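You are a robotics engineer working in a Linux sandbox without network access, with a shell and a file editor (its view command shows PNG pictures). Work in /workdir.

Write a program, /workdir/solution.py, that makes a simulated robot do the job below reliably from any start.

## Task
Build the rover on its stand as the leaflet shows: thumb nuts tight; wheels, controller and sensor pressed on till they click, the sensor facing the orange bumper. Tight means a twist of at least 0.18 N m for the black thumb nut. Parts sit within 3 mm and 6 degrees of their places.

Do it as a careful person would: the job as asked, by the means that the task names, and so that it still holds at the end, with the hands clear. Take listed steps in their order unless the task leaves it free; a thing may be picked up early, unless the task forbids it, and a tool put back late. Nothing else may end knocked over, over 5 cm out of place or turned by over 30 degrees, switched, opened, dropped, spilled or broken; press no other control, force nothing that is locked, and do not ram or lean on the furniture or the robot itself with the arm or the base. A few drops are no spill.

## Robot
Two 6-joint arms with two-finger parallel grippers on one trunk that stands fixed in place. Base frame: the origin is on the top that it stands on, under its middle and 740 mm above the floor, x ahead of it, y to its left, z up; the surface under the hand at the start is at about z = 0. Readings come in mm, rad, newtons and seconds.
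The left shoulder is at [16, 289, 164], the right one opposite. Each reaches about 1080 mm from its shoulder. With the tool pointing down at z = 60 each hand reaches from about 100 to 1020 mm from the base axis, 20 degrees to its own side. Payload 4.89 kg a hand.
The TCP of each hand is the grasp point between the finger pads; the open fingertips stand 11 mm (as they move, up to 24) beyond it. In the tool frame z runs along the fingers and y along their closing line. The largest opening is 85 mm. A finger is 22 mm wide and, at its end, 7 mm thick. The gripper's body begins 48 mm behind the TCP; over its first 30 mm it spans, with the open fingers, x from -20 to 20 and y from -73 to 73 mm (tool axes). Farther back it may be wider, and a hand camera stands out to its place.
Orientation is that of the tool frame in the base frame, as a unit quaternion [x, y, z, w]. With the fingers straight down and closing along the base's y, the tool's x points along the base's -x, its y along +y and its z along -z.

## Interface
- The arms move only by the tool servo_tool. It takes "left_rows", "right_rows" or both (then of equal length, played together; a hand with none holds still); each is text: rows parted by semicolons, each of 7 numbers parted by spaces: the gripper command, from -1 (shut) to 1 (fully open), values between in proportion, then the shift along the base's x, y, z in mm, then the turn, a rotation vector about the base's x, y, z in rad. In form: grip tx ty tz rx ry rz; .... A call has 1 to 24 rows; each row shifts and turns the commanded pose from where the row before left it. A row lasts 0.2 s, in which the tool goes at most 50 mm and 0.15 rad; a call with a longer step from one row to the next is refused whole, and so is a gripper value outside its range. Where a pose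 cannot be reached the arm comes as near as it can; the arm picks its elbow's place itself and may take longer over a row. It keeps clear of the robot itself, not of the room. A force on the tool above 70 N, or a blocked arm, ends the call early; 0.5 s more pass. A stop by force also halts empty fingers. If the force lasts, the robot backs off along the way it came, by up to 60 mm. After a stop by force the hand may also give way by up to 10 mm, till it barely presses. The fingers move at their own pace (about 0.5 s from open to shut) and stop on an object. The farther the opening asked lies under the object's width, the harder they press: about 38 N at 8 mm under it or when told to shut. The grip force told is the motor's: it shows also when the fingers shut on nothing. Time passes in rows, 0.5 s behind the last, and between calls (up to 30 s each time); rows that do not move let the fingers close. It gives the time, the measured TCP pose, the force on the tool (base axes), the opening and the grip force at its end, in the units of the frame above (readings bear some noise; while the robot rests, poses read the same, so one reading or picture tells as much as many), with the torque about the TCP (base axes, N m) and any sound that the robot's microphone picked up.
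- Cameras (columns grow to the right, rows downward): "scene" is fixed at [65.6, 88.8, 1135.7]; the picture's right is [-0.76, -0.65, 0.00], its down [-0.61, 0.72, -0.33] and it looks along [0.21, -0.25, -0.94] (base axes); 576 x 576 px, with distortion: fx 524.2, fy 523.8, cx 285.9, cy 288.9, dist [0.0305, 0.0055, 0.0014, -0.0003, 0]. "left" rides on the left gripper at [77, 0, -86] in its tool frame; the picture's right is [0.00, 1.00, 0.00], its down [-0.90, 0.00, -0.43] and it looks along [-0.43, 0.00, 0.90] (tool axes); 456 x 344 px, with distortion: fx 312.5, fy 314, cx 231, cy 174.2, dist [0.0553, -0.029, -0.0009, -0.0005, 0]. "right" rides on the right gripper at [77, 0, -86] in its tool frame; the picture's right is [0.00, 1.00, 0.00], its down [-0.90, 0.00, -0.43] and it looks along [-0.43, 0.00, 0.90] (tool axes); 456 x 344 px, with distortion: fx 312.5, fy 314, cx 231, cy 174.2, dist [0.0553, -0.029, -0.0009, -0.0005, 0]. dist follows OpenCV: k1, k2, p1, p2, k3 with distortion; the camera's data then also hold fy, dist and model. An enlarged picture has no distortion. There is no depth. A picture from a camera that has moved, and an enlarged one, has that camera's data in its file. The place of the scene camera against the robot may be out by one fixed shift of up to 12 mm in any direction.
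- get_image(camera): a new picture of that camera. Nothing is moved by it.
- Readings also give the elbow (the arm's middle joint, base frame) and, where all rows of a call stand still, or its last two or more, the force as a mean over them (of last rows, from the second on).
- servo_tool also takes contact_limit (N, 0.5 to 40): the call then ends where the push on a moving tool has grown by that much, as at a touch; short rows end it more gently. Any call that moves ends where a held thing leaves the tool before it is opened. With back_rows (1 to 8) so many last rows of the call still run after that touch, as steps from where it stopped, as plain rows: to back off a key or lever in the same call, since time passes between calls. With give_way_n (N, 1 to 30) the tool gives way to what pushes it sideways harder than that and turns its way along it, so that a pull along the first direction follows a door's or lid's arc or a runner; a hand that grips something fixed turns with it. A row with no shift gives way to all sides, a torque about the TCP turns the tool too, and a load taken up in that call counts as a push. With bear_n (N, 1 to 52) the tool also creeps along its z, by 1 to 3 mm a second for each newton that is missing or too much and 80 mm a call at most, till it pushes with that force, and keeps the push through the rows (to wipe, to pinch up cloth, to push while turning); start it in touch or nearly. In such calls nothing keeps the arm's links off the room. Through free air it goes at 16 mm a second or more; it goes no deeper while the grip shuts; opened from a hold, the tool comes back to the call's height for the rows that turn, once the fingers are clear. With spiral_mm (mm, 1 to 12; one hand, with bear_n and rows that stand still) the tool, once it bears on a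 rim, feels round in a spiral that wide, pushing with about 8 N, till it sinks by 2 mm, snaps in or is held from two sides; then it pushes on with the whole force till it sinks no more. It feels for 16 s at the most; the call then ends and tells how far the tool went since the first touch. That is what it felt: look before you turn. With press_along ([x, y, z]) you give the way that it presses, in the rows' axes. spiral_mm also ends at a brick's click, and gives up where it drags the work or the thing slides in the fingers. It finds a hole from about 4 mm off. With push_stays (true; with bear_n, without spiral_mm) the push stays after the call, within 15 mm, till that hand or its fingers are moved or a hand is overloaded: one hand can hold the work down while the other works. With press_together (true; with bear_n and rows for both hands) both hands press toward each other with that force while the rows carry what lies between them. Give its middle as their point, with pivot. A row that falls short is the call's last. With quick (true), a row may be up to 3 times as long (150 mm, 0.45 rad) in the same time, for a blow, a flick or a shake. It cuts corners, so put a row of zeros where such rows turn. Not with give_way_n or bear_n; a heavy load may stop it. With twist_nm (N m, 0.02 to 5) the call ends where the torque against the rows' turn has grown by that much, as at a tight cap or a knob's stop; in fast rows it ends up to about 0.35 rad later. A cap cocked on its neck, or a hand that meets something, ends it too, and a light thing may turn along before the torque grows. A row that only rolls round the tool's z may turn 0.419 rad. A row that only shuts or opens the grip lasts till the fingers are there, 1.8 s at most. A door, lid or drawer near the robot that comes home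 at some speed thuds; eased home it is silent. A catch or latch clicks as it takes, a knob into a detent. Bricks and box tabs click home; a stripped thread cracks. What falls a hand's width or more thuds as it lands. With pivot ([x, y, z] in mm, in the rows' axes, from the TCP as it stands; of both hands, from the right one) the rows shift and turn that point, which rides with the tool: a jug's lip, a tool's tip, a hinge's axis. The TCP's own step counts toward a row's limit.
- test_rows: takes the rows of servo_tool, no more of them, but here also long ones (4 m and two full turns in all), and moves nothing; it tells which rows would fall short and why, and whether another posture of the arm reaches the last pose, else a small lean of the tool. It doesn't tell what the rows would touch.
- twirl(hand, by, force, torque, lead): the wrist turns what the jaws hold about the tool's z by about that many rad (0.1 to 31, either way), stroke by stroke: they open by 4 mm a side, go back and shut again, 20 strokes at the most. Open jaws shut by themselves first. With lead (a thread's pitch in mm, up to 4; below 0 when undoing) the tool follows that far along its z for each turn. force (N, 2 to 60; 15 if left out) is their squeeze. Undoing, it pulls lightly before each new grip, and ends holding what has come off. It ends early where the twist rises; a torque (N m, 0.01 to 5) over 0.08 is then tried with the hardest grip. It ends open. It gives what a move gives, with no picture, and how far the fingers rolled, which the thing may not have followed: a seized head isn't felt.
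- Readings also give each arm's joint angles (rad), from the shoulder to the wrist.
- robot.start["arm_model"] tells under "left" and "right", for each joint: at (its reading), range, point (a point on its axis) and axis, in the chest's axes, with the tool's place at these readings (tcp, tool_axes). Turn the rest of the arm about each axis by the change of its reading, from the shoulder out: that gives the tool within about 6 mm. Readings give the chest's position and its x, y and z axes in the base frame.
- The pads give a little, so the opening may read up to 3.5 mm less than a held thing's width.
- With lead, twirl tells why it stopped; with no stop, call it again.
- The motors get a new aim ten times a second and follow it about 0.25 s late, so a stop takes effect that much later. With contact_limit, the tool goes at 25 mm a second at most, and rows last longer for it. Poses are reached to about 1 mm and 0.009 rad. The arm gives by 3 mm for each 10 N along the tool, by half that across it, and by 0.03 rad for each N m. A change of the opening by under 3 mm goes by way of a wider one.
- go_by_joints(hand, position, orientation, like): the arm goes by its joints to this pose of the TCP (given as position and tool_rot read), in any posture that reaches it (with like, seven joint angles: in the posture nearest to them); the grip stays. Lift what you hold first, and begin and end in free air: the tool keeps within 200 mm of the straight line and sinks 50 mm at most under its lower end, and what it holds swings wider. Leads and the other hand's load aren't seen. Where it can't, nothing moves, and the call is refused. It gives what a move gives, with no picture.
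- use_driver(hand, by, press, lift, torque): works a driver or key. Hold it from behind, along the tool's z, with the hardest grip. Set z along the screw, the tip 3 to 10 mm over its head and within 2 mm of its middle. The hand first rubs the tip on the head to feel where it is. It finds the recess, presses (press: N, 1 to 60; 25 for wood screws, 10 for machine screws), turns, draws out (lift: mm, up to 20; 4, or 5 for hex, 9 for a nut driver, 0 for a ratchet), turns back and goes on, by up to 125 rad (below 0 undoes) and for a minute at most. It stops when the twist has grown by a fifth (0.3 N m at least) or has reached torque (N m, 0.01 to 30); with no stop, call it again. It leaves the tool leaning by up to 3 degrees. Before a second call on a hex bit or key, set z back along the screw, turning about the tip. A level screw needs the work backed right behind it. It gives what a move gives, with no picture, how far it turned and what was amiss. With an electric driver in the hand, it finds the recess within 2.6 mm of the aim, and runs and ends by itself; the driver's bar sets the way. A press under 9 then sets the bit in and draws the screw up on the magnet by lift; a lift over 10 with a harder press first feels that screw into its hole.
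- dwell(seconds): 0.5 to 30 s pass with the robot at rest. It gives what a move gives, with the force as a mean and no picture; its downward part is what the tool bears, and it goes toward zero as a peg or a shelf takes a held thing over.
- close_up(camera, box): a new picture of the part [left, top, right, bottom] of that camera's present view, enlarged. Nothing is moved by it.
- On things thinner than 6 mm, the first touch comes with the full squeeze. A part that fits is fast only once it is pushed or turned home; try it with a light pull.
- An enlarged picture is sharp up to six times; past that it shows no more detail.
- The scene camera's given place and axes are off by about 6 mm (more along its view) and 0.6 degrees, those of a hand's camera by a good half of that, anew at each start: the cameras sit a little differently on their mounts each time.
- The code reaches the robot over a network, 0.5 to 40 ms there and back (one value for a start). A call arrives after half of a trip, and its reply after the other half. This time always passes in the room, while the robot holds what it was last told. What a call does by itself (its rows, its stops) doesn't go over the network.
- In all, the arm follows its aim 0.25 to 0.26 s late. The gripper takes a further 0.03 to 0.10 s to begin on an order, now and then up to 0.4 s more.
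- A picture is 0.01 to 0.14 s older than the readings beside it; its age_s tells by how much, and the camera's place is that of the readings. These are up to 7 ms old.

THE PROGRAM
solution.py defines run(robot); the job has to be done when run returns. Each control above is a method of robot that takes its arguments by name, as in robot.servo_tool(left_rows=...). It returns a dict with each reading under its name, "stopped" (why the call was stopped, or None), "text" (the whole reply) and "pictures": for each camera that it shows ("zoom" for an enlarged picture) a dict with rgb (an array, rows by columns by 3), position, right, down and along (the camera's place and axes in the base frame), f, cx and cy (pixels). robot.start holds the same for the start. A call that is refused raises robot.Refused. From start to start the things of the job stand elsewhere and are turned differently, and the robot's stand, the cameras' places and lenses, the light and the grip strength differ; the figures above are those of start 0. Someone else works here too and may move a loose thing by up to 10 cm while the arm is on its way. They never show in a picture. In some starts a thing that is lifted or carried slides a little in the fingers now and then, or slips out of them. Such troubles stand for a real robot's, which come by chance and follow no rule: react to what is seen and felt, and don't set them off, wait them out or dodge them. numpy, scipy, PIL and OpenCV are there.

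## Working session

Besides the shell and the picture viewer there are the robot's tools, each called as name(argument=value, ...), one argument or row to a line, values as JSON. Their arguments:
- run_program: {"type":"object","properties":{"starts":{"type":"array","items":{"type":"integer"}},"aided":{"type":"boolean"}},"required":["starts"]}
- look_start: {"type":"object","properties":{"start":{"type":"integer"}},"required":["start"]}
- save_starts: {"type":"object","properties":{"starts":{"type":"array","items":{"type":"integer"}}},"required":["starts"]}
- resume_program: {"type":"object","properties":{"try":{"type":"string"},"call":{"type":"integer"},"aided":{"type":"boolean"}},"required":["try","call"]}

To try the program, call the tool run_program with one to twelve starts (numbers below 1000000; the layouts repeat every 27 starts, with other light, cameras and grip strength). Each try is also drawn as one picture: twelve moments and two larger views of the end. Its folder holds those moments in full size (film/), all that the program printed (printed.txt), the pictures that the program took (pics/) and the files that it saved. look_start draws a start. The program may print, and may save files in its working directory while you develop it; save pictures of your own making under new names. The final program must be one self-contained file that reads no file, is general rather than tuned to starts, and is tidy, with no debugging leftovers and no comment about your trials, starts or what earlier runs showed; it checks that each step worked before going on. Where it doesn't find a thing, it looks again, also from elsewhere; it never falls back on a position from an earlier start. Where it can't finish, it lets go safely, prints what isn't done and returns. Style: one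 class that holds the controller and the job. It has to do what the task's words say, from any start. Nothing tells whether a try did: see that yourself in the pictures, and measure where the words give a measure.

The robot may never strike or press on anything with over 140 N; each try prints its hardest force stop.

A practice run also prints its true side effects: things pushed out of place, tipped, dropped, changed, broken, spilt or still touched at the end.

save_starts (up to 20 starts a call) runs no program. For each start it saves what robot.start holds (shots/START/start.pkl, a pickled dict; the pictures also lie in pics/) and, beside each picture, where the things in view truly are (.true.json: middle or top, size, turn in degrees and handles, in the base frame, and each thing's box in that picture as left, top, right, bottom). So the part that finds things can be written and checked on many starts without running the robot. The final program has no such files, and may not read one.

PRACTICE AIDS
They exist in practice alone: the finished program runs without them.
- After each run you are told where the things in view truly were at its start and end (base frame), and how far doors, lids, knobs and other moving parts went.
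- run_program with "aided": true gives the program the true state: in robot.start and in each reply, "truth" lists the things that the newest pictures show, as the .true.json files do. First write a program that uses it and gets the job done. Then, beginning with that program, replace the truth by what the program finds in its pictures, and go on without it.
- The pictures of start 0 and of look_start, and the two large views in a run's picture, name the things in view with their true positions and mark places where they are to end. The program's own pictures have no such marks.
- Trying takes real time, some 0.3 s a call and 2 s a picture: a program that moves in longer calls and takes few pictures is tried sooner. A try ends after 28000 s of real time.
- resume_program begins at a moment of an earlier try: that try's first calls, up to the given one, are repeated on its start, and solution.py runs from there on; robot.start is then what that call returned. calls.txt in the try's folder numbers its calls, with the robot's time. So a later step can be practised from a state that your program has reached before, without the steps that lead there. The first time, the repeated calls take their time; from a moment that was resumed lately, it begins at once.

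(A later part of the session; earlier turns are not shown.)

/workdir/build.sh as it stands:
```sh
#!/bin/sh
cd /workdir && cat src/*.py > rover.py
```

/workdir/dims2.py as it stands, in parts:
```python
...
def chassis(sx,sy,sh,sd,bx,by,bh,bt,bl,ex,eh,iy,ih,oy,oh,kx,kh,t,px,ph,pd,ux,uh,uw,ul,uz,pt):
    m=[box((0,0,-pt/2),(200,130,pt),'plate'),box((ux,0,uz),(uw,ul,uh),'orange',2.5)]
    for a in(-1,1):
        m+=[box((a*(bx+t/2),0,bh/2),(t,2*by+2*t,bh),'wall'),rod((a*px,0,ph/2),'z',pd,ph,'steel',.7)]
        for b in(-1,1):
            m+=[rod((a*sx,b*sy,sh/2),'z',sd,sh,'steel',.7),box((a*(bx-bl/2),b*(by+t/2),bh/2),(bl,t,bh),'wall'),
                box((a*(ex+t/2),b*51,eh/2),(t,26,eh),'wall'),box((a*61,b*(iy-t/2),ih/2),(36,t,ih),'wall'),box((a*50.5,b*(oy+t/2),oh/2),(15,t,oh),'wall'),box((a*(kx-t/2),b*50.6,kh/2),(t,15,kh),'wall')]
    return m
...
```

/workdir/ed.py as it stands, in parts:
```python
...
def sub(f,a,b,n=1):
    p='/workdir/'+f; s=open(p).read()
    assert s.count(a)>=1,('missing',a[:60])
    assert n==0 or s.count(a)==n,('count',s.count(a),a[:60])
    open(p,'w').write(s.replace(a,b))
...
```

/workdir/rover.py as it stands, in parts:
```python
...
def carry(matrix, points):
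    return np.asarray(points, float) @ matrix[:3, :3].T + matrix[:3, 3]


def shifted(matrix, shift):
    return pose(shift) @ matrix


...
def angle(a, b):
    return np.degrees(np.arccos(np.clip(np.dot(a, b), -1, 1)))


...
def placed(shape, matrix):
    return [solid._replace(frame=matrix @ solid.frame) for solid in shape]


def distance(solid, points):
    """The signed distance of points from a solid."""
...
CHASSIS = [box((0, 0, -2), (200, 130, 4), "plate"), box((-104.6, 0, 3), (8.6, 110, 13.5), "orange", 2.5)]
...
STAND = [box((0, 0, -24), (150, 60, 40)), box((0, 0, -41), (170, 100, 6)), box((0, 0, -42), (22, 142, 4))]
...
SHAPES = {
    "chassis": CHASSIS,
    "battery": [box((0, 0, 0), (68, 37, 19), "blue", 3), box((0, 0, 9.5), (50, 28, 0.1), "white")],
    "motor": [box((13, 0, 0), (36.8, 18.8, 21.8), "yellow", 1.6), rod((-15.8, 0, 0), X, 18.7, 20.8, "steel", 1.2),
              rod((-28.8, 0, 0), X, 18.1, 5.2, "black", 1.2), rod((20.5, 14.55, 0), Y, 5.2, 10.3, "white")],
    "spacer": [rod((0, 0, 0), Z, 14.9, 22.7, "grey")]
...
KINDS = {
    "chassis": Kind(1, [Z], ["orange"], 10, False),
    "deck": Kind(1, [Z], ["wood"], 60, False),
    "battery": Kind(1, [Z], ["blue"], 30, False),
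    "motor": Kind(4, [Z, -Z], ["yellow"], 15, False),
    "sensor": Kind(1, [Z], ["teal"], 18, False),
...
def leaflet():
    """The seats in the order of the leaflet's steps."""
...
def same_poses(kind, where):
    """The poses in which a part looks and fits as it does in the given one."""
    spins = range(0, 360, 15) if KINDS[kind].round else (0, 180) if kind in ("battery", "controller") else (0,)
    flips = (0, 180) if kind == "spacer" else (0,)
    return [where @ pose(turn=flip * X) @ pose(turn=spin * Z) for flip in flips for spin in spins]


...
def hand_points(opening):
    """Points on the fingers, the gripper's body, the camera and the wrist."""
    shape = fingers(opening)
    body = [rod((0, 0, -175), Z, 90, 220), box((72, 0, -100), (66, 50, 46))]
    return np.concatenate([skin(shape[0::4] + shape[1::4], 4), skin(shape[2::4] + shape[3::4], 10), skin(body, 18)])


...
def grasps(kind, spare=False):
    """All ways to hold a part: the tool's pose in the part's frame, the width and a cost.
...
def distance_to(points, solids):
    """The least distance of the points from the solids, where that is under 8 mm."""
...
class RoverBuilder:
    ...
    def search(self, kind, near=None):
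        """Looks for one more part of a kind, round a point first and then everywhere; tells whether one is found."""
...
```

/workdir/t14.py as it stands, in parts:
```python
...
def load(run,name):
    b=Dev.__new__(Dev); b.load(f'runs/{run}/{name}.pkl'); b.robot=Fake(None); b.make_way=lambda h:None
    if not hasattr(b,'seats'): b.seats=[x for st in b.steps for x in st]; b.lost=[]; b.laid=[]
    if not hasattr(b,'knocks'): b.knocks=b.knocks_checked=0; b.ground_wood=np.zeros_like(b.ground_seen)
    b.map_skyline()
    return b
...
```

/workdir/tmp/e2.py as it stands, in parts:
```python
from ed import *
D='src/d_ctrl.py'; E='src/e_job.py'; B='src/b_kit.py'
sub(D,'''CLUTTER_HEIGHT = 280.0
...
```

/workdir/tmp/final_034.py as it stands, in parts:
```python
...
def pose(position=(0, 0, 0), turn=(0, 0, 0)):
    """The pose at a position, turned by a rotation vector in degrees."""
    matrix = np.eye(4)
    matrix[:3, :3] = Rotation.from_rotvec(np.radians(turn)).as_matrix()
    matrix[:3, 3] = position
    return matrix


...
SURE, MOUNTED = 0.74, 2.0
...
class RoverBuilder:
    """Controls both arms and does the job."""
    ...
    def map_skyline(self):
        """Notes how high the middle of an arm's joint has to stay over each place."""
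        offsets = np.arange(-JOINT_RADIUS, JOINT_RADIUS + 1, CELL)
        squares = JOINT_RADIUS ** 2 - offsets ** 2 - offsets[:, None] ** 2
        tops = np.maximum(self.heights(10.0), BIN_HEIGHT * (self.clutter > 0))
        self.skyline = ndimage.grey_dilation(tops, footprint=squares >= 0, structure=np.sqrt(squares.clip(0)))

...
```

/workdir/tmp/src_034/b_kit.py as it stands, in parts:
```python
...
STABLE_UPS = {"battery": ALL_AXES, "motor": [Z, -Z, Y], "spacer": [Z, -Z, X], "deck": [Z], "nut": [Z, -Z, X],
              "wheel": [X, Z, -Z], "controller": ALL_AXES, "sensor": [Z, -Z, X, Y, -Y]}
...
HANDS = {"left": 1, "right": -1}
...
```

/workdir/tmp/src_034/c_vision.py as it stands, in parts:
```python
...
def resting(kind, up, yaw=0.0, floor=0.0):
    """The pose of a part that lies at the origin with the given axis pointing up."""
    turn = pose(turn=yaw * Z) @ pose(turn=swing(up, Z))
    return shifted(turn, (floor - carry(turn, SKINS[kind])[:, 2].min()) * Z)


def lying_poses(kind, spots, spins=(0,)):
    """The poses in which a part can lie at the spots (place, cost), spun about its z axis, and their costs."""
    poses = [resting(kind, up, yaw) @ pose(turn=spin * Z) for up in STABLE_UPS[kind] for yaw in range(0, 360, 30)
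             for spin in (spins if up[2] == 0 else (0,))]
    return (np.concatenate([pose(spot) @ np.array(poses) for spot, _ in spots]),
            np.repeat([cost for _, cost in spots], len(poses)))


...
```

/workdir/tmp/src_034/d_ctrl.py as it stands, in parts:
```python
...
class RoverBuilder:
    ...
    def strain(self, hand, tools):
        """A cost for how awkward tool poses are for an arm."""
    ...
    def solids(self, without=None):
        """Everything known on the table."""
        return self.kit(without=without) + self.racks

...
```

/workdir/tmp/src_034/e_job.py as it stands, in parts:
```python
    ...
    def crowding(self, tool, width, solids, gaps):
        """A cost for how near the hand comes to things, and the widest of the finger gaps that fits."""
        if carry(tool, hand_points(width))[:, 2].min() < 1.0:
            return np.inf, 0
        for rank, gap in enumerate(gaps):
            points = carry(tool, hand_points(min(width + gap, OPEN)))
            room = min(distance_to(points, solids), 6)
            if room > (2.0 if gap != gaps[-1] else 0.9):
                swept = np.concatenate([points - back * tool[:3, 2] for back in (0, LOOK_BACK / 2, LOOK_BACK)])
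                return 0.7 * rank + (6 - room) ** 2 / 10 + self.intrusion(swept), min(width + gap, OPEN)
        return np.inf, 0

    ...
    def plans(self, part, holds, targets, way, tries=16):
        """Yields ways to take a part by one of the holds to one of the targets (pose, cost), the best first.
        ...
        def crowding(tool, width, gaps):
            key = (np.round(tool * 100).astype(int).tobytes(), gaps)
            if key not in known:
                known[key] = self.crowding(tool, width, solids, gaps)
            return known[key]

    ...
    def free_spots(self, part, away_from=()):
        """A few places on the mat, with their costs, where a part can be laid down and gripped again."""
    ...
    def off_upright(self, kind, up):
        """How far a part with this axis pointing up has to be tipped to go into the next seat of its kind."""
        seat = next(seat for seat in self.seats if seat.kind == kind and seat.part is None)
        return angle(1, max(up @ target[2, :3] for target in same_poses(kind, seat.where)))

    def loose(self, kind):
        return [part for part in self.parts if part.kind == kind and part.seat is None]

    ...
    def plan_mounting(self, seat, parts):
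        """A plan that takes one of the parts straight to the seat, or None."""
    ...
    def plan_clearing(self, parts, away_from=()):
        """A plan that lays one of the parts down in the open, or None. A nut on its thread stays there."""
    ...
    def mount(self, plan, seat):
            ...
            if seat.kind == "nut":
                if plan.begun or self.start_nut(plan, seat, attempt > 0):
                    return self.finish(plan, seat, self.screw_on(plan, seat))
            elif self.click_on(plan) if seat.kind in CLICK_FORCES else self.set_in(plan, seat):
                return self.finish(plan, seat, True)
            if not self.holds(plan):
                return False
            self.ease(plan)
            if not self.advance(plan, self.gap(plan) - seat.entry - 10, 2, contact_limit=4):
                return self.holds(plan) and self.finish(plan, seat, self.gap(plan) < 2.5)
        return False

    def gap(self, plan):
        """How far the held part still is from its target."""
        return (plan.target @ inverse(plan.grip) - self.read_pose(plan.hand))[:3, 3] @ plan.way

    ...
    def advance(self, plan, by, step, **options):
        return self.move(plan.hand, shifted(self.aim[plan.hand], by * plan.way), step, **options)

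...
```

```bash
cd /workdir && python3 - <<'E'
import glob,re
rows=[]
for d in sorted(glob.glob('runs/0[23]*_start*')):
    try: L=open(d+'/printed.txt').read().split('\n')
    except: continue
    for i,l in enumerate(L):
        if 'PLAN wheel' in l:
            seg=[]
            for m in L[i+1:]:
                if 'PLAN' in m: break
                seg.append(m)
                if 'DONE' in m: break
            s='\n'.join(seg)
            ins=re.findall(r'in gap (\S+) \[(.*?)\]',s); sp=re.findall(r'spiral gap (\S+) \[(.*?)\]',s)
            if ins: rows.append((d[5:],l.split('wheel')[1][:95],re.findall(r'grip o\d+ (.*)',s),ins,sp,'DONE' in s))
print(len(rows),sum(bool(r[4]) for r in rows))
for r in rows:
    if r[4] or not r[5]: print(r[0],r[1],'\n     ',r[2],'\n     ',r[3],r[4],r[5])
E
```

```text
156 26
020_start1  right cost 2.1 from [ 297. -388.   34.] lean 15 0 roll 89 53 tcp [ 7.2 -1.9  3.5] w 56 70 64 
      ['a0.94 s0.86 [0.4  0.18 0.14] [-0.    0.08  0.01]', 'a0.97 s0.87 [0.8  0.01 0.07] [-0.   -0.15  0.03]'] 
      [('7.6', '-65.2 -86.4  19. ')] [] False
020_start1  right cost 2.0 from [ 267. -441.   34.] lean 15 0 roll -77 37 tcp [ 7.2 -1.9  3.5] w 56 70 64 
      ['a0.64 s0.96 [0.12 0.11 0.12] [ 0.   -0.04  0.07]', 'a0.32 s0.92 [-0.88  0.03 -0.05] [ 0.    0.28 -0.07]'] 
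      [('-2.3', '-65.7  76.2  18.6')] [] False
022_start28  left cost 11.3 from [203. 287.  34.] lean 33 33 roll -38 -52 tcp [17.8 -4.8  1.5] w 56 70 64 
      ['a0.95 s1.00 [ 0.44 -0.24  0.1 ] [-0.01  0.04  0.1 ]', 'a0.97 s1.00 [-0.02 -0.02  0.05] [-0.    0.12  0.02]'] 
      [('4.2', '69.4 80.1 29.9'), ('5.0', '69.9 80.9 29.4')] [('1.3', '66.7 77.2 32.1'), ('0.6', '70.9 76.5 30. ')] True
022_start32  right cost 3.7 from [ 217. -337.   34.] lean 30 0 roll 104 54 tcp [10.8 -6.2  3.5] w 56 70 64 
      ['a0.98 s0.90 [-0.   -0.14  0.19] [-0.   -0.64 -0.19]'] 
      [('2.5', '-65.2 -80.7  24.2')] [('-2.0', '-65.4 -76.2  25.1')] True
022_start32  left cost 13.9 from [173. 299.  34.] lean 41 33 roll -19 130 tcp [16.  -9.2  1.5] w 56 70 64 
      ['a0.92 s1.00 [0.98 0.04 0.13] [-0.    0.17  0.03]', 'a0.88 s1.00 [-0.01 -0.05  0.06] [-0.    0.11  0.  ]', 'a0.89 s1.00 [-0.04 -0.03  0.06] [ 0.    0.12 -0.01]', 'a0.91 s1.00 [-0.03 -0.13  0.07] [ 0.    0.05 -0.  ]'] 
      [('7.9', ' 69.7 -83.6  29.6'), ('8.4', ' 69.1 -84.1  29.2'), ('8.3', ' 69.5 -84.1  29.2')] [('0.7', ' 71.9 -76.4  32.1'), ('1.3', ' 71.9 -77.   32.5'), ('1.1', ' 71.7 -76.9  31.9')] False
022_start33  left cost 8.6 from [ 95. 269.  34.] lean 42 33 roll 6 -18 tcp [16.  -9.2  1.5] w 56 70 64 
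      ['a0.93 s0.96 [0.92 0.4  0.17] [ 0.02 -0.53 -0.31]', 'a0.93 s0.95 [0.05 0.17 0.04] [ 0.01 -0.1  -0.23]'] 
      [('10.1', '-70.8  86.   28.4'), ('9.8', '-70.6  85.6  29. ')] [('6.5', '-73.7  82.3  20.6'), ('6.0', '-69.4  81.7  22.4')] False
022_start33  left cost 1.1 from [405. 195.  28.] lean 0 0 roll 45 -50 tcp [ 7.5 -0.   3.5] w 56 70 64 
      ['a0.95 s0.85 [-0.18  0.12  0.16] [-0.   -0.24 -0.02]'] 
      [('7.5', '65.6 86.5 19.1')] [('0.4', '65.5 79.4 19.6')] True
022_start34  left cost 7.1 from [175. 333.  34.] lean 33 33 roll -64 130 tcp [17.8  4.8  1.5] w 56 70 64 
      ['a0.94 s0.96 [-0.5  -0.15  1.03] [-0.07  2.8   0.31]', 'a0.93 s0.96 [-0.01  0.   -0.  ] [-0.    0.02  0.05]', 'a0.92 s0.96 [-0.  0. -0.] [0.   0.05 0.  ]', 'a0.96 s0.96 [-0.02 -0.01  0.01] [-0.    0.04  0.02]'] 
      [('1.6', ' 70.8 -78.9  31.1'), ('1.7', ' 71.8 -79.   30.9'), ('1.1', ' 71.9 -78.4  31.3')] [] False
022_start36  left cost 8.2 from [101. 263.  34.] lean 41 33 roll 11 -59 tcp [16.  -9.2  1.5] w 56 70 64 
      ['a0.95 s0.95 [ 0.58 -0.42  0.1 ] [ 0.   -0.04 -0.05]'] 
      [('4.8', '69.9 80.4 29.2')] [('0.8', '67.6 76.4 33.4')] True
024_start83  right cost 3.2 from [ 221. -415.   34.] lean 30 0 roll -65 53 tcp [10.8 -6.2  3.5] w 56 70 64 
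      ['a0.96 s0.96 [-3.31  0.11  1.11] [-0.   -0.27  0.07]'] 
      [('0.6', '63.9 76.1 23.7')] [] False
024_start86  left cost 14.2 from [172. 301.  34.] lean 41 33 roll -19 -23 tcp [16.  -9.2  1.5] w 56 70 64 
      ['a0.95 s0.96 [0.63 0.27 0.1 ] [-0.   -0.03  0.05]', 'a0.96 s0.95 [-0.02  0.06  0.04] [ 0.    0.   -0.03]'] 
      [('1.3', '-70.8  77.5  30.1'), ('5.4', '-71.6  81.6  29.9')] [('-0.2', '-71.7  76.   30.4')] True
024_start86  right cost 10.0 from [ 217. -335.   34.] lean 33 61 roll 115 -164 tcp [12.5 -7.2 15.1] w 56 70 
      ['a0.97 s0.95 [0.85 0.46 0.27] [-0.   -0.52 -0.05]', 'a0.94 s0.97 [0.25 0.01 0.04] [-0.    0.63 -0.01]', 'a0.86 s0.97 [ 0.97 -0.03  0.12] [0.   0.33 0.02]', 'a0.90 s0.97 [0.16 0.02 0.17] [0.   0.   0.04]'] 
      [('6.7', '46.8 96.  31.2'), ('3.9', '44.9 93.1 35.5'), ('8.7', '49.6 97.1 26.7')] [('3.4', '41.4 92.7 32. '), ('3.2', '45.4 92.4 35.9'), ('5.9', '49.7 94.3 29.8')] False
024_start87  left cost 8.8 from [ 95. 270.  34.] lean 21 15 roll 164 -42 tcp [17.7 -4.7  6.4] w 56 70 64 
      ['a0.97 s0.78 [ 0.02 -0.1   0.24] [ 0.   -0.41  0.15]', 'a0.97 s1.00 [-0.22 -0.    0.25] [ 0.   -1.36  0.02]'] 
      [('3.0', ' 67.2 -84.9  39.7'), ('-0.3', ' 66.9 -81.9  31.5')] [('1.9', ' 75.4 -83.8  45. ')] True
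025_start115  right cost 3.9 from [ 141. -257.   34.] lean 21 15 roll 66 46 tcp [17.7 -4.7  6.4] w 56 70 64 
      ['a0.94 s0.99 [ 0.5  -0.1   0.21] [ 0.   -0.7  -0.06]'] 
      [('7.7', '-67.3 -88.5  31.2')] [('0.3', '-67.2 -81.1  32.2')] True
025_start115  left cost 7.2 from [175. 334.  34.] lean 33 33 roll -65 130 tcp [17.8  4.8  1.5] w 56 70 64 
      ['a0.96 s1.00 [ 0.28 -0.    0.09] [ 0.    0.03 -0.07]', 'a0.95 s1.00 [-0.02  0.02  0.04] [-0.    0.54  0.04]', 'a0.92 s1.00 [0.03 0.01 0.03] [-0.    1.02  0.06]'] 
      [('2.9', ' 70.7 -78.9  29.6'), ('2.6', ' 72.  -78.8  30. '), ('3.3', ' 71.1 -79.7  29.2')] [('1.0', ' 68.4 -77.   31.2'), ('0.0', ' 69.4 -76.2  34.1'), ('0.9', ' 70.4 -77.3  31. ')] True
025_start117  left cost 8.4 from [100. 263.  34.] lean 41 33 roll 11 -59 tcp [16.  -9.2  1.5] w 56 70 64 
      ['a0.93 s0.95 [ 0.83 -0.41  0.11] [ 0.01 -0.5  -0.18]'] 
      [('3.7', '72.3 79.6 29.2')] [('-0.4', '71.1 75.5 35.2')] True
025_start118  left cost 1.3 from [254. 120.  28.] lean 0 0 roll -66 -42 tcp [ 7.5 -0.   3.5] w 56 70 64 
      ['a0.93 s0.87 [ 0.47 -0.22  0.22] [ 0.   -0.35 -0.04]'] 
      [('6.9', '-65.4  84.6  18.5')] [('-1.2', '-65.1  76.5  19.8')] True
025_start120  left cost 21.9 from [228. 325.  34.] lean 30 33 roll -62 120 tcp [18.4 -0.   1.5] w 56 70 64 
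      ['a0.91 s1.00 [ 0.8  -0.19  0.19] [-0.01 -0.54  0.15]'] 
      [('3.5', ' 70.2 -79.6  30.5')] [('0.1', ' 71.4 -76.2  31. ')] True
025_start81  left cost 24.5 from [116. 291.  34.] lean 30 33 roll -42 130 tcp [18.4 -0.   1.5] w 56 70 64 
      ['a0.96 s1.00 [0.66 0.11 0.15] [-0.   -0.22  0.01]'] 
      [('1.7', ' 72.9 -78.2  29.4')] [] False
031_start115  right cost 3.9 from [ 141. -257.   34.] lean 21 15 roll 66 46 tcp [17.7 -4.7  6.4] w 56 70 64 
      ['a0.96 s0.98 [ 0.59 -0.11  0.2 ] [ 0.   -0.31  0.01]'] 
      [('7.7', '-66.8 -89.1  32.3')] [('0.5', '-66.6 -81.9  33.1')] True
031_start115  left cost 7.1 from [176. 333.  34.] lean 33 33 roll -65 130 tcp [17.8  4.8  1.5] w 56 70 64 
      ['a0.95 s0.96 [0.67 0.36 0.11] [-0.01  0.24  0.21]'] 
      [('3.4', ' 71.6 -79.8  30.4')] [('1.1', ' 68.8 -77.5  32.1')] True
031_start118  left cost 1.2 from [332. 192.  34.] lean 0 0 roll -59 -42 tcp [ 7.5 -0.   3.5] w 56 70 64 
      ['a0.94 s0.88 [ 0.31 -0.13  0.23] [ 0.   -0.35  0.01]'] 
      [('5.3', '-65.6  83.9  18.7')] [('-1.4', '-66.1  77.2  19. ')] True
031_start17  right cost 13.0 from [ 172. -335.   34.] lean 42 33 roll 82 56 tcp [16.  -9.2  1.5] w 56 70 64 
      ['a0.96 s0.97 [0.51 0.06 0.08] [-0.01 -0.19  0.25]'] 
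      [('6.8', ' 70.8 -83.5  30. ')] [('0.7', ' 68.6 -77.4  33.3')] True
031_start44  right cost 13.3 from [ 171. -337.   34.] lean 42 33 roll 82 56 tcp [16.  -9.2  1.5] w 56 70 64 
      ['a0.93 s0.95 [0.64 0.39 0.1 ] [-0.02 -0.08  0.29]', 'a0.94 s0.95 [0.   0.03 0.03] [-0.01  0.31  0.09]', 'a0.95 s0.95 [-0.03 -0.01  0.03] [-0.    0.24  0.06]', 'a0.94 s0.95 [0.   0.02 0.05] [ 0.    0.21 -0.02]'] 
      [('3.4', ' 71.1 -79.4  30.3'), ('4.8', ' 70.4 -81.   30.4'), ('6.7', ' 70.9 -82.9  29.7')] [('0.3', ' 68.1 -76.3  32.7'), ('1.5', ' 67.3 -77.7  32.5'), ('1.2', ' 67.7 -77.4  33.2')] False
033_start115  right cost 3.9 from [ 141. -257.   34.] lean 21 15 roll 66 46 tcp [17.7 -4.7  6.4] w 56 70 64 
      ['a0.97 s0.94 [ 0.3  -0.09  0.16] [ 0.   -0.16  0.02]'] 
      [('4.5', '-66.7 -85.6  31.8')] [('0.6', '-66.9 -81.7  32.1')] True
033_start115  left cost 10.2 from [176. 334.  34.] lean 33 33 roll -65 130 tcp [17.8  4.8  1.5] w 56 70 64 
      ['a0.96 s1.00 [0.54 0.13 0.08] [-0.   -0.1   0.05]'] 
      [('3.8', ' 71.7 -79.7  29.4')] [('-1.4', ' 73.6 -74.5  29. ')] True
033_start115  right cost 1.1 from [ 365. -290.   28.] lean 0 0 roll -29 48 tcp [ 7.5 -0.   3.5] w 56 70 64 
      ['a0.88 s0.90 [0.03 0.13 0.15] [ 0.   -0.3   0.05]'] 
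      [('2.8', '66.  81.7 19.8')] [('-4.2', '66.1 74.7 21.1')] True
033_start17  right cost 20.6 from [ 172. -335.   34.] lean 43 33 roll 82 56 tcp [16.  -9.2  1.5] w 56 70 64 
      ['a0.93 s0.96 [ 0.78 -0.16  0.15] [ 0.03 -0.58 -0.45]', 'a0.97 s0.95 [-0.03 -0.1   0.06] [ 0.01  0.02 -0.09]', 'a0.96 s0.95 [-0.05 -0.1   0.05] [0.   0.05 0.01]'] 
      [('4.5', ' 69.8 -79.8  29. '), ('5.1', ' 69.7 -80.4  29.6'), ('4.5', ' 70.8 -79.9  29.5')] [('0.2', ' 66.6 -75.5  32.1'), ('2.0', ' 66.9 -77.3  31. '), ('0.0', ' 67.8 -75.4  31.5')] True
033_start22  left cost 10.0 from [125. 266.  34.] lean 33 33 roll -46 -52 tcp [17.8  4.8  1.5] w 56 70 64 
      ['a0.95 s0.96 [ 0.4  -0.34  0.12] [-0.01 -0.2   0.09]'] 
      [('5.3', '71.  80.7 29.4')] [('0.5', '72.  75.9 30.1')] True
033_start49  left cost 9.7 from [125. 267.  34.] lean 33 33 roll -46 -52 tcp [17.8  4.8  1.5] w 56 70 64 
      ['a0.95 s0.96 [0.33 0.31 0.1 ] [-0.01 -0.19  0.18]', 'a0.96 s0.96 [-0.05  0.02  0.05] [-0.   -0.02  0.05]', 'a0.95 s0.96 [-0.04  0.    0.05] [-0.    0.03  0.02]'] 
      [('1.7', '69.5 78.1 29.4'), ('1.9', '69.5 78.3 29.3'), ('2.5', '69.6 78.9 29.2')] [('-0.3', '68.8 76.1 31. ')] True
033_start50  right cost 2.3 from [ 278. -417.   34.] lean 15 0 roll -55 -115 tcp [ 7.2 -1.9  3.5] w 56 70 6 
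      ['a0.91 s0.76 [ 0.33 -0.24  0.24] [ 0.   -0.45  0.01]'] 
      [('5.0', ' 65.7 -83.8  17.2')] [('-3.2', ' 65.8 -75.6  18.7')] True
```

```bash
cd /workdir && cat t14.py | head -20; cat > t49.py <<'E'
import glob,re,collections
from rover import *
st=collections.defaultdict(lambda:[0,0,0])
for d in sorted(glob.glob('runs/0[23]*_start*')):
    try: L=open(d+'/printed.txt').read().split('\n')
    except: continue
    for i,l in enumerate(L):
        if 'PLAN wheel' in l:
            seg=[]
            for m in L[i+1:]:
                if 'PLAN' in m: break
                seg.append(m)
                if 'DONE' in m: break
            s='\n'.join(seg)
            if 'in gap' not in s: continue
            t=np.array(re.search(r'tcp \[(.*?)\]',l)[1].split(),float)
            k=(round(np.hypot(*t[:2])),float(t[2]),int(re.search(r'lean \d+ (\d+)',l)[1]))
            st[k][0]+=1; st[k][1]+='spiral' in s; st[k][2]+='DONE' not in s
for k in sorted(st): print(k,'n/spiral/failed',st[k])
seats=leaflet()
sol=CHASSIS+STAND+[x for s in seats[:14] for x in placed(SHAPES[s.kind],s.where)]
seat=seats[16]; out={}
for h in grasps('wheel'):
    if abs(h.tool[0,1])<0.999: continue
    for t in same_poses('wheel',seat.where):
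        tool=t@h.tool; lean=angle(tool[:3,2],-Z)
        if lean>62: continue
        r=[distance_to(carry(shifted(tool,b*seat.way),hand_points(w)),sol) for b in(0,2.5) for w in (56,64)]
        if r[1]>0.9: out.setdefault((round(np.hypot(*h.tool[:2,3])),round(float(h.tool[2,3]),1),round(lean)),set()).add(tuple(np.round(r,1).tolist()))
for k in sorted(out):
    if any(k[1]==q[1] and abs(k[0]-q[0])<=1 and abs(k[2]-q[2])<2 for q in st): print(k,out[k])
E
python3 t49.py
```

```text
from dev import *
import time
class Fake:
    class Refused(Exception): pass
    def __init__(s,st): s.start=st
    def test_rows(s,**k): return {'text':''}
def load(run,name):
    b=Dev.__new__(Dev); b.load(f'runs/{run}/{name}.pkl'); b.robot=Fake(None); b.make_way=lambda h:None
    if not hasattr(b,'seats'): b.seats=[x for st in b.steps for x in st]; b.lost=[]; b.laid=[]
    if not hasattr(b,'knocks'): b.knocks=b.knocks_checked=0; b.ground_wood=np.zeros_like(b.ground_seen)
    b.map_skyline()
    return b
if __name__=='__main__':
    b=load('021_start11','step0')
    m=min(b.loose('motor'),key=lambda p:length(p.pose[:3,3]-(257,120,11))); 
    views,kind,old=pickle.load(open('runs/021_start11/loc6.pkl','rb')); m.pose=levelled('motor',old.pose)
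    t=time.time(); print(b.plan_mounting(b.seats[4],[m])); print(time.time()-t); b.plan_clearing([m]); print(time.time()-t)
    b=load('021_start0','step3')
    for kind,seat in (('nut',10),('wheel',14),('spacer',5),('sensor',19),('controller',18),('battery',0),('motor',1)):
      if not b.loose(kind):
(5, 8.8, 60) n/spiral/failed [3, 0, 0]
(6, 7.2, 30) n/spiral/failed [1, 0, 0]
(6, 14.3, 60) n/spiral/failed [1, 0, 0]
(7, 1.6, 33) n/spiral/failed [1, 0, 0]
(7, 3.5, 0) n/spiral/failed [34, 1, 2]
(7, 5.4, 15) n/spiral/failed [2, 0, 0]
(8, 3.5, 0) n/spiral/failed [44, 4, 0]
(9, 12.3, 45) n/spiral/failed [2, 0, 0]
(11, 9.7, 30) n/spiral/failed [5, 0, 0]
(11, 18.5, 30) n/spiral/failed [1, 0, 0]
(12, 3.5, 0) n/spiral/failed [11, 1, 1]
(12, 6.7, 15) n/spiral/failed [2, 0, 0]
(14, 15.1, 61) n/spiral/failed [1, 1, 1]
(18, 1.5, 33) n/spiral/failed [18, 15, 5]
(18, 6.4, 15) n/spiral/failed [26, 4, 0]
(18, 6.4, 47) n/spiral/failed [2, 0, 0]
(21, 3.5, 0) n/spiral/failed [2, 0, 0]
(5, 8.8, 60) {(1.4, 5.1, 0.2, 3.6)}
(6, 7.2, 30) {(3.9, 4.6, 2.0, 2.2)}
(6, 14.3, 60) {(6.4, 6.3, 5.1, 5.3)}
(6, 14.3, 61) {(2.2, 3.7, -0.3, 1.2)}
(7, 3.5, 0) {(2.8, 2.8, 0.3, 0.3)}
(7, 5.4, 15) {(2.3, 3.9, 1.7, 3.0)}
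(9, 12.3, 45) {(6.4, 7.2, 4.0, 5.4)}
(11, 9.7, 30) {(5.5, 6.8, 3.4, 4.3)}
(11, 18.5, 30) {(8.0, 8.0, 8.0, 8.0)}
(12, 3.5, 0) {(2.8, 2.8, 0.3, 0.3)}
(12, 6.7, 15) {(5.4, 5.7, 3.1, 3.2)}
(14, 15.1, 61) {(8.0, 8.0, 7.9, 7.9), (8.0, 8.0, 8.0, 8.0)}
(18, 1.5, 33) {(-1.2, 2.3, -1.2, 2.3)}
(18, 6.4, 15) {(5.8, 5.7, 3.6, 3.3)}
(18, 6.4, 47) {(5.7, 5.7, 3.6, 3.2)}
```

```bash
cd /workdir && cat > tmp/p2.py <<'E'
from ed import sub
sub('src/e_job.py','''        if carry(tool, hand_points(width))[:, 2].min() < 1.0:
            return np.inf, 0
''','''        shut = carry(tool, hand_points(width))
        if shut[:, 2].min() < 1.0 or distance_to(shut, solids) < 0:
            return np.inf, 0
''')
sub('src/e_job.py','''            if not self.advance(plan, self.gap(plan) - seat.entry - 10, 2, contact_limit=4):
''','''            if not any(self.advance(plan, self.gap(plan) - seat.entry - 10, 2, contact_limit=4) for _ in range(2)):
''')
E
cat ed.py; PYTHONPATH=. python3 tmp/p2.py && ./build.sh && cat > t50.py <<'E'
from t14 import *
import glob, rover, sys, importlib.util
sp=importlib.util.spec_from_file_location('old','tmp/final_034.py'); old=importlib.util.module_from_spec(sp); sp.loader.exec_module(old)
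def sim(run,use_old):
    b=load(run,'survey'); b.log=lambda *a:None
    if use_old: b.crowding=old.RoverBuilder.crowding.__get__(b)
    out=[]
    for seat in b.seats:
        b.map_skyline(); txt=''
        for _ in range(3):
            parts=b.loose(seat.kind)
            p=b.plan_mounting(seat,parts)
            if p: break
            p=b.plan_clearing(parts)
            if p is None: break
            txt+='REGRASP(%.1f %s->%s) '%(p.cost,p.part.pose[:3,3].round(),p.target[:3,3].round()); p.part.pose=p.target; p=None
        if p is None: out.append(seat.name+' NONE '+txt); break
        out.append('%s %s%s %.1f lean %.0f %.0f r%.0f z%.1f'%(seat.name,txt,p.hand,p.cost,angle((p.part.pose@p.hold)[:3,2],-Z),angle((p.target@p.hold)[:3,2],-Z),np.hypot(*p.hold[:2,3]),p.hold[2,3]))
        p.part.seat,p.part.quality,seat.part=seat,MOUNTED,p.part
    return out
for run in sys.argv[1:]:
    t=time.time()
    try: a,c=sim(run,True),sim(run,False)
    except Exception as e: print(run,'ERR',repr(e)); continue
    print(run,len(a),len(c),'%.0fs'%(time.time()-t),flush=True)
    for x,y in zip(a,c):
        if x!=y: print('   ',x,' => ',y,flush=True)
E
(python3 t50.py 033_start22 033_start17 033_start115 033_start23 031_start118 031_start120 > tmp/a.txt 2>&1 &  python3 t50.py 031_start43 025_start117 025_start81 024_start86 024_start87 022_start28 > tmp/b.txt 2>&1; wait); cat tmp/a.txt tmp/b.txt
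```

```text
import re
def sub(f,a,b,n=1):
    p='/workdir/'+f; s=open(p).read()
    assert s.count(a)>=1,('missing',a[:60])
    assert n==0 or s.count(a)==n,('count',s.count(a),a[:60])
    open(p,'w').write(s.replace(a,b))
def func(f,name,new):
    """replace a top-level function or method by name"""
    p='/workdir/'+f; s=open(p).read()
    m=re.search(r'^( *)def %s\(.*?(?=^\s*\n(?:\1(?:def |@|# ---|class )| {0,%d}\S)|\Z)'%(name,0),s,re.S|re.M); assert m,name
    open(p,'w').write(s[:m.start()]+new.strip('\n')+'\n'*bool(new.strip())+s[m.end():])
033_start22 20 20 89s
033_start17 20 20 62s
033_start115 20 20 108s
    rear left wheel left 10.5 lean 33 33 r18 z1.5  =>  rear left wheel left 12.6 lean 33 15 r18 z6.4
    rear right wheel right 12.5 lean 33 33 r18 z1.5  =>  rear right wheel right 17.5 lean 33 15 r18 z6.4
033_start23 20 20 51s
031_start118 20 20 50s
031_start120 20 20 48s
    rear right motor left 3.6 lean 0 0 r0 z20.1  =>  rear right motor REGRASP(1.5 [238. -35.  11.]->[ 230. -125.   11.]) left 1.1 lean 0 0 r18 z17.7
031_start43 20 20 92s
    rear left motor left 3.5 lean 0 0 r0 z-20.1  =>  rear left motor left 12.9 lean 15 15 r19 z-22.4
025_start117 14 14 40s
025_start81 20 20 91s
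    rear left wheel left 12.1 lean 33 33 r18 z1.5  =>  rear left wheel right 14.6 lean 30 0 r17 z3.5
    rear right wheel right 14.3 lean 33 15 r18 z6.4  =>  rear right wheel left 20.8 lean 33 15 r18 z6.4
024_start86 20 20 83s
024_start87 4 4 9s
022_start28 1 1 10s
```

```bash
cd /workdir && cat > t51.py <<'E'
import glob,re,collections
from rover import *
st=collections.defaultdict(lambda:[0,0,0])
for d in sorted(glob.glob('runs/0[23]*_start*')):
    try: L=open(d+'/printed.txt').read().split('\n')
    except: continue
    for i,l in enumerate(L):
        if 'PLAN' in l and 'wheel' not in l and 'nut' not in l:
            seg=[]
            for m in L[i+1:]:
                if 'PLAN' in m: break
                seg.append(m)
                if 'DONE' in m: break
            s='\n'.join(seg)
            if 'in gap' not in s: continue
            t=np.array(re.search(r'tcp \[(.*?)\]',l)[1].split(),float)
            k=(l.split()[2],re.search(r' w (\S+)',l)[1],int(re.search(r'lean \d+ (\d+)',l)[1])//10*10,round(abs(t[2])) if ' w 63' in l else 0)
            st[k][0]+=1; st[k][1]+='spiral' in s; st[k][2]+='DONE' not in s
for k in sorted(st): print(k,'n/spiral/failed',st[k])
seats=leaflet()
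for n in (0,1,3,4,5,7,9,10,14,17,18,19):
    seat=seats[n]; out=collections.Counter(); tot=0
    sol=[('chassis',x) for x in CHASSIS+STAND]+[(s.kind,x) for s in seats[:n] for x in placed(SHAPES[s.kind],s.where)]
    S=[x for _,x in sol]
    for h in grasps(seat.kind):
        if KINDS[seat.kind].round and abs(h.tool[0,1])<0.999: continue
        for t in same_poses(seat.kind,seat.where):
            tool=t@h.tool; lean=angle(tool[:3,2],-Z)
            if lean>62: continue
            if max(distance_to(carry(tool,hand_points(h.width+8)),S)-1.1,distance_to(carry(tool,hand_points(h.width+4)),S))<0.9: continue
            tot+=1; P=carry(tool,hand_points(h.width)); d=distance_to(P,S)
            if d<0.8:
                nm,so=min(sol,key=lambda e:distance(e[1],P).min())
                out[(h.width,round(lean),round(float(h.tool[2,3]),1),round(float(d),1),nm,tuple(abs(hand_points(h.width)[distance(so,P).argmin()]).round().tolist()))]+=1
    print(seat.name,tot,sum(out.values()))
    for k in sorted(out)[:12]: print('     ',k)
E
python3 t51.py; sed -i "s/if x!=y: print/if x!=y or 'wheel' in x or 'NONE' in x: print/" t50.py; (python3 t50.py 033_start22 024_start87 > tmp/a.txt & python3 t50.py 033_start17 022_start28 025_start117 > tmp/b.txt; wait); cat tmp/a.txt tmp/b.txt
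```

```text
('battery', '37', 0, 0) n/spiral/failed [35, 0, 0]
('battery', '37', 10, 0) n/spiral/failed [6, 0, 0]
('battery', '37', 30, 0) n/spiral/failed [5, 0, 0]
('battery', '68', 0, 0) n/spiral/failed [11, 0, 0]
('battery', '68', 10, 0) n/spiral/failed [2, 0, 0]
('controller', '40', 0, 0) n/spiral/failed [27, 1, 1]
('controller', '40', 10, 0) n/spiral/failed [4, 0, 0]
('controller', '40', 30, 0) n/spiral/failed [3, 1, 0]
('controller', '56', 0, 0) n/spiral/failed [2, 1, 0]
('deck', '22', 0, 0) n/spiral/failed [46, 0, 0]
('deck', '22', 10, 0) n/spiral/failed [4, 0, 0]
('motor', '18.7', 0, 0) n/spiral/failed [169, 6, 3]
('motor', '18.7', 10, 0) n/spiral/failed [22, 1, 0]
('motor', '18.7', 20, 0) n/spiral/failed [25, 1, 0]
('motor', '18.7', 40, 0) n/spiral/failed [3, 0, 0]
('motor', '63', 0, 20) n/spiral/failed [15, 0, 0]
('sensor', '30.4', 0, 0) n/spiral/failed [9, 3, 0]
('sensor', '46', 0, 0) n/spiral/failed [23, 3, 1]
('sensor', '46', 10, 0) n/spiral/failed [1, 0, 0]
('sensor', '46', 30, 0) n/spiral/failed [2, 1, 0]
('spacer', '15', 0, 0) n/spiral/failed [151, 2, 1]
('spacer', '15', 10, 0) n/spiral/failed [32, 0, 0]
('spacer', '15', 30, 0) n/spiral/failed [13, 1, 0]
('spacer', '15', 40, 0) n/spiral/failed [7, 1, 0]
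('spacer', '15', 60, 0) n/spiral/failed [5, 0, 0]
battery 116 4
      (68, 0, 14.5, 0.5, 'chassis', (0.0, 38.0, 16.0))
      (68, 0, 14.5, 0.5, 'chassis', (11.0, 38.0, 16.0))
front left motor 57 4
      (18.7, 25, 19.7, 0.7, 'chassis', (11.0, 17.0, 24.0))
      (63, 0, 20.1, 0.0, 'chassis', (11.0, 32.0, 18.0))
rear left motor 55 4
      (18.7, 25, -19.7, 0.7, 'chassis', (11.0, 17.0, 24.0))
      (63, 0, -20.1, 0.0, 'chassis', (11.0, 32.0, 18.0))
rear right motor 55 4
      (18.7, 25, 19.7, 0.7, 'chassis', (11.0, 17.0, 24.0))
      (63, 0, 20.1, 0.0, 'chassis', (11.0, 32.0, 18.0))
front left spacer 144 24
      (15, 30, -22.3, -0.4, 'motor', (11.0, 8.0, 9.0))
      (15, 30, -22.3, 0.2, 'motor', (11.0, 8.0, 9.0))
      (15, 30, -18.9, 0.2, 'motor', (11.0, 8.0, 5.0))
      (15, 30, 18.9, 0.2, 'motor', (11.0, 8.0, 5.0))
      (15, 30, 22.3, -0.4, 'motor', (11.0, 8.0, 9.0))
      (15, 30, 22.3, 0.2, 'motor', (11.0, 8.0, 9.0))
rear left spacer 720 56
      (15, 15, -17.2, 0.2, 'chassis', (11.0, 8.0, 24.0))
      (15, 15, 17.2, 0.2, 'chassis', (11.0, 8.0, 24.0))
      (15, 30, -22.3, -0.4, 'motor', (11.0, 8.0, 9.0))
      (15, 30, -22.3, 0.2, 'motor', (11.0, 8.0, 9.0))
      (15, 30, -22.2, 0.2, 'motor', (11.0, 8.0, 24.0))
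      (15, 30, -18.9, -0.3, 'motor', (11.0, 8.0, 5.0))
      (15, 30, -18.9, 0.2, 'motor', (11.0, 8.0, 5.0))
      (15, 30, 18.9, -0.3, 'motor', (11.0, 8.0, 5.0))
      (15, 30, 18.9, 0.2, 'motor', (11.0, 8.0, 5.0))
      (15, 30, 22.2, 0.2, 'motor', (11.0, 8.0, 24.0))
      (15, 30, 22.3, -0.4, 'motor', (11.0, 8.0, 9.0))
      (15, 30, 22.3, 0.2, 'motor', (11.0, 8.0, 9.0))
deck 164 0
front left thumb nut 1072 0
front left wheel 638 62
      (56, 21, -0.6, -1.2, 'deck', (11.0, 28.0, 7.0))
      (56, 33, 1.5, -1.2, 'deck', (11.0, 28.0, 11.0))
      (56, 41, 9.7, 0.8, 'chassis', (11.0, 28.0, 19.0))
      (56, 52, 7.2, 0.3, 'deck', (11.0, 28.0, 19.0))
      (56, 60, -3.5, -1.2, 'chassis', (11.0, 28.0, 3.0))
      (56, 60, -3.5, -0.8, 'chassis', (11.0, 28.0, 15.0))
      (56, 60, -3.5, -0.6, 'chassis', (11.0, 28.0, 7.0))
      (56, 61, -6.4, -1.1, 'chassis', (11.0, 28.0, 0.0))
      (56, 61, -1.6, 0.8, 'chassis', (11.0, 28.0, 7.0))
      (56, 61, -0.6, -0.6, 'chassis', (11.0, 28.0, 7.0))
      (56, 61, -0.3, 0.3, 'chassis', (11.0, 28.0, 3.0))
      (56, 61, 0.3, -0.6, 'chassis', (11.0, 28.0, 11.0))
rear right wheel 632 82
      (56, 21, -0.6, -1.2, 'deck', (11.0, 28.0, 7.0))
      (56, 33, 1.5, -1.2, 'deck', (11.0, 28.0, 11.0))
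      (56, 41, 9.7, 0.8, 'chassis', (11.0, 28.0, 19.0))
      (56, 52, 7.2, 0.3, 'deck', (11.0, 28.0, 19.0))
      (56, 60, -3.5, -1.2, 'chassis', (11.0, 28.0, 3.0))
      (56, 60, -3.5, -0.8, 'chassis', (11.0, 28.0, 15.0))
      (56, 60, -3.5, -0.6, 'chassis', (11.0, 28.0, 7.0))
      (56, 61, -15.1, -1.4, 'chassis', (0.0, 28.0, 7.0))
      (56, 61, -8.1, -0.9, 'chassis', (4.0, 28.0, 7.0))
      (56, 61, -8.0, -1.2, 'chassis', (11.0, 28.0, 7.0))
      (56, 61, -6.7, -1.2, 'chassis', (4.0, 28.0, 11.0))
      (56, 61, -6.4, -1.1, 'chassis', (11.0, 28.0, 0.0))
controller 108 4
      (56, 0, 17.5, 0.5, 'deck', (7.0, 32.0, 19.0))
      (56, 0, 17.5, 0.5, 'deck', (11.0, 32.0, 19.0))
sensor 172 4
      (30.4, 60, 6.7, 0.0, 'deck', (11.0, 15.0, 23.0))
033_start22 20 20 92s
    front left wheel left 4.1 lean 15 15 r18 z6.4  =>  front left wheel left 4.1 lean 15 15 r18 z6.4
    front right wheel right 5.4 lean 45 60 r5 z8.8  =>  front right wheel right 5.4 lean 45 60 r5 z8.8
    rear left wheel right 4.0 lean 59 15 r12 z6.7  =>  rear left wheel right 4.0 lean 59 15 r12 z6.7
    rear right wheel left 9.7 lean 15 15 r18 z6.4  =>  rear right wheel left 9.7 lean 15 15 r18 z6.4
024_start87 4 4 9s
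    rear left motor NONE REGRASP(20.8 [172.  76.  11.]->[395. 105.  11.]) REGRASP(15.6 [395. 105.  11.]->[395. 105.   9.]) REGRASP(6.0 [395. 105.   9.]->[395. 105.  11.])   =>  rear left motor NONE REGRASP(20.8 [172.  76.  11.]->[395. 105.  11.]) REGRASP(15.6 [395. 105.  11.]->[395. 105.   9.]) REGRASP(6.0 [395. 105.   9.]->[395. 105.  11.]) 
033_start17 20 20 74s
    front left wheel left 1.5 lean 0 0 r7 z3.5  =>  front left wheel left 1.5 lean 0 0 r7 z3.5
    front right wheel left 1.6 lean 0 0 r7 z3.5  =>  front right wheel left 1.6 lean 0 0 r7 z3.5
    rear left wheel right 7.4 lean 34 15 r18 z6.4  =>  rear left wheel right 7.4 lean 34 15 r18 z6.4
    rear right wheel right 3.8 lean 53 0 r7 z3.5  =>  rear right wheel right 3.8 lean 53 0 r7 z3.5
022_start28 1 1 11s
    battery NONE REGRASP(19.4 [331. 140.   4.]->[395. 260.  10.]) REGRASP(13.4 [395. 260.  10.]->[395. 260.  19.]) REGRASP(5.7 [395. 260.  19.]->[395. 260.  10.])   =>  battery NONE REGRASP(19.4 [331. 140.   4.]->[395. 260.  10.]) REGRASP(13.4 [395. 260.  10.]->[395. 260.  19.]) REGRASP(5.7 [395. 260.  19.]->[395. 260.  10.]) 
025_start117 14 14 43s
    rear right thumb nut NONE REGRASP(19.4 [447. -35.   9.]->[430. -95.   9.]) REGRASP(19.0 [430. -95.   9.]->[430. -95.   9.]) REGRASP(19.0 [430. -95.   9.]->[430. -95.   9.])   =>  rear right thumb nut NONE REGRASP(19.4 [447. -35.   9.]->[430. -95.   9.]) REGRASP(19.0 [430. -95.   9.]->[430. -95.   9.]) REGRASP(19.0 [430. -95.   9.]->[430. -95.   9.]) 
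```

```bash
cd /workdir && sed -i 's/or distance_to(shut, solids) < 0:/or distance_to(shut, solids) < -0.25:/' src/e_job.py && ./build.sh && cat > t52.py <<'E'
from t14 import *
import sys
def upto(run,n):
    b=load(run,'survey'); b.log=lambda *a:None
    for seat in b.seats[:n]:
        p=b.loose(seat.kind)[0] if seat.kind!='nut' else max(b.loose('nut'),key=lambda q:q.pose[2,2]); p.seat,p.quality,seat.part=seat,MOUNTED,p
    b.map_skyline(); return b
def solve(b,seat,part,n=7):
    txt=''
    for _ in range(n):
        if b.plan_mounting(seat,[part]): return 'OK '+txt
        p=b.plan_clearing([part])
        if p is None: return 'NONE '+txt
        txt+=' | %s %.1f %s up %s'%(p.hand[0],p.cost,p.target[:2,3].round(),p.target[2,:3].round(1)); part.pose=p.target; b.laid=b.laid[-3:]+[p.target]
    return 'LOOP '+txt
if __name__=='__main__':
    b=upto('025_start117',13); part=b.loose('nut')[0]; print(part.pose.round(1)); print(b.free_spots(part)); print(solve(b,b.seats[13],part))
E
python3 t52.py
```

```text
[[  1.   -0.   -0.  447.3]
 [ -0.   -1.   -0.  -35.1]
 [ -0.    0.   -1.    9.4]
 [  0.    0.    0.    1. ]]
[(array([430., -95.,   0.]), np.float64(0.1558900425224053)), (array([ 350., -100.,    0.]), np.float64(0.2924663602806828)), (array([ 425., -175.,    0.]), np.float64(0.3541742463049331)), (array([ 345., -180.,    0.]), np.float64(0.443479721389671))]
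LOOP  | r 19.4 [430. -95.] up [ 0.  0. -1.] | r 19.0 [430. -95.] up [ 0.  0. -1.] | r 19.1 [ 350. -100.] up [ 0.  0. -1.] | r 19.0 [ 350. -100.] up [ 0.  0. -1.] | r 19.1 [ 350. -100.] up [ 0.  0. -1.] | r 19.2 [ 270. -100.] up [ 0.  0. -1.] | r 19.1 [ 270. -100.] up [ 0.  0. -1.]
```

```bash
cd /workdir && cat > t53.py <<'E'
from t52 import *
b=upto('025_start117',13); part=b.loose('nut')[0]; kind='nut'; part.pose=shifted(resting('nut',-Z),(350,-130,0))
print(b.chassis[:3,3])
spots=b.free_spots(part); lying,costs=lying_poses(kind,spots)
holds = [hold for hold in grasps(kind) if abs(hold.tool[:3, 1]).max() > 0.999]
tools = lying @ np.array([hold.tool for hold in holds])[:, None]
falls, fall_costs = b.falls(holds, tools)
strains = np.array([b.strain(hand, tools) for hand in HANDS])
taking = np.where(falls < 0.5, strains, np.inf) + np.array([hold.cost for hold in holds])[:, None] + 4
to_go = np.array([0.0 if b.off_upright(kind, where[2, :3]) < 1 else 40.0 for where in lying])
for it in range(3):
    full=strains + fall_costs + costs + to_go; leaving = full.min(2, keepdims=True)
    tot=taking+leaving; to_go = np.minimum(to_go, tot.min((0, 1)))
    for up in STABLE_UPS[kind][1:]:
        m=np.where(lying[:,2,:3]@up>.99)[0]; j=m[to_go[m].argmin()]; h,k=np.unravel_index(tot[:,:,j].argmin(),tot.shape[:2]); t=full[h,k].argmin()
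        print(it,up,'to_go',to_go[m].min().round(1),to_go[m].max().round(1),'via',lying[t][2,:3].round(),lying[t][:3,3].round(),'take',taking[h,k,j].round(1),'fall',falls[k,t].round(1),'lean',angle(tools[k,j][:3,2],-Z).round(),angle(tools[k,t][:3,2],-Z).round(),
          'crowd',b.crowding(tools[k,j],holds[k].width,b.solids(part),(14,6)),b.crowding(shifted(tools[k,t],falls[k,t]*Z),holds[k].width,b.solids(part),(8,4)))
for up in STABLE_UPS[kind]:
    m=np.where(lying[:,2,:3]@up>.99)[0]; p=next(b.plans(part,grasps(kind),list(zip(lying[m],(costs+to_go)[m])),-Z),None); print(up,p and p.cost)
E
python3 t53.py; grep -l 'locate nut.*up \[[^]]*-\(1\.\|0\.9\)[0-9 ]*\]' runs/0[23]*/printed.txt
```

```text
[299.67  51.1   43.79]
0 [-0. -0. -1.] to_go 40.0 40.0 via [ 0.  0. -1.] [ 350. -130.    9.] take 4.8 fall 0.0 lean 0.0 0.0 crowd (np.float64(0.0), 40) (np.float64(0.0), 34)
0 [1. 0. 0.] to_go 8.4 40.0 via [0. 0. 1.] [ 350. -130.    9.] take 7.2 fall 0.0 lean 60.0 30.0 crowd (np.float64(9.983241206338166), 40) (np.float64(0.0), 34)
1 [-0. -0. -1.] to_go 18.2 40.0 via [1. 0. 0.] [ 350. -130.   13.] take 8.5 fall 0.0 lean 60.0 30.0 crowd (np.float64(9.375), 40) (np.float64(0.0), 34)
1 [1. 0. 0.] to_go 8.4 12.6 via [0. 0. 1.] [ 350. -130.    9.] take 7.2 fall 0.0 lean 60.0 30.0 crowd (np.float64(9.983241206338166), 40) (np.float64(0.0), 34)
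2 [-0. -0. -1.] to_go 18.2 23.2 via [1. 0. 0.] [ 350. -130.   13.] take 8.5 fall 0.0 lean 60.0 30.0 crowd (np.float64(9.375), 40) (np.float64(0.0), 34)
2 [1. 0. 0.] to_go 8.4 12.6 via [0. 0. 1.] [ 350. -130.    9.] take 7.2 fall 0.0 lean 60.0 30.0 crowd (np.float64(9.983241206338166), 40) (np.float64(0.0), 34)
[0. 0. 1.] None
[-0. -0. -1.] 19.008126595800285
[1. 0. 0.] 32.36812106856785
runs/021_start2/printed.txt
runs/022_start28/printed.txt
runs/022_start31/printed.txt
runs/024_start86/printed.txt
runs/025_start109/printed.txt
runs/025_start118/printed.txt
runs/025_start120/printed.txt
runs/025_start81/printed.txt
runs/031_start118/printed.txt
runs/031_start120/printed.txt
```

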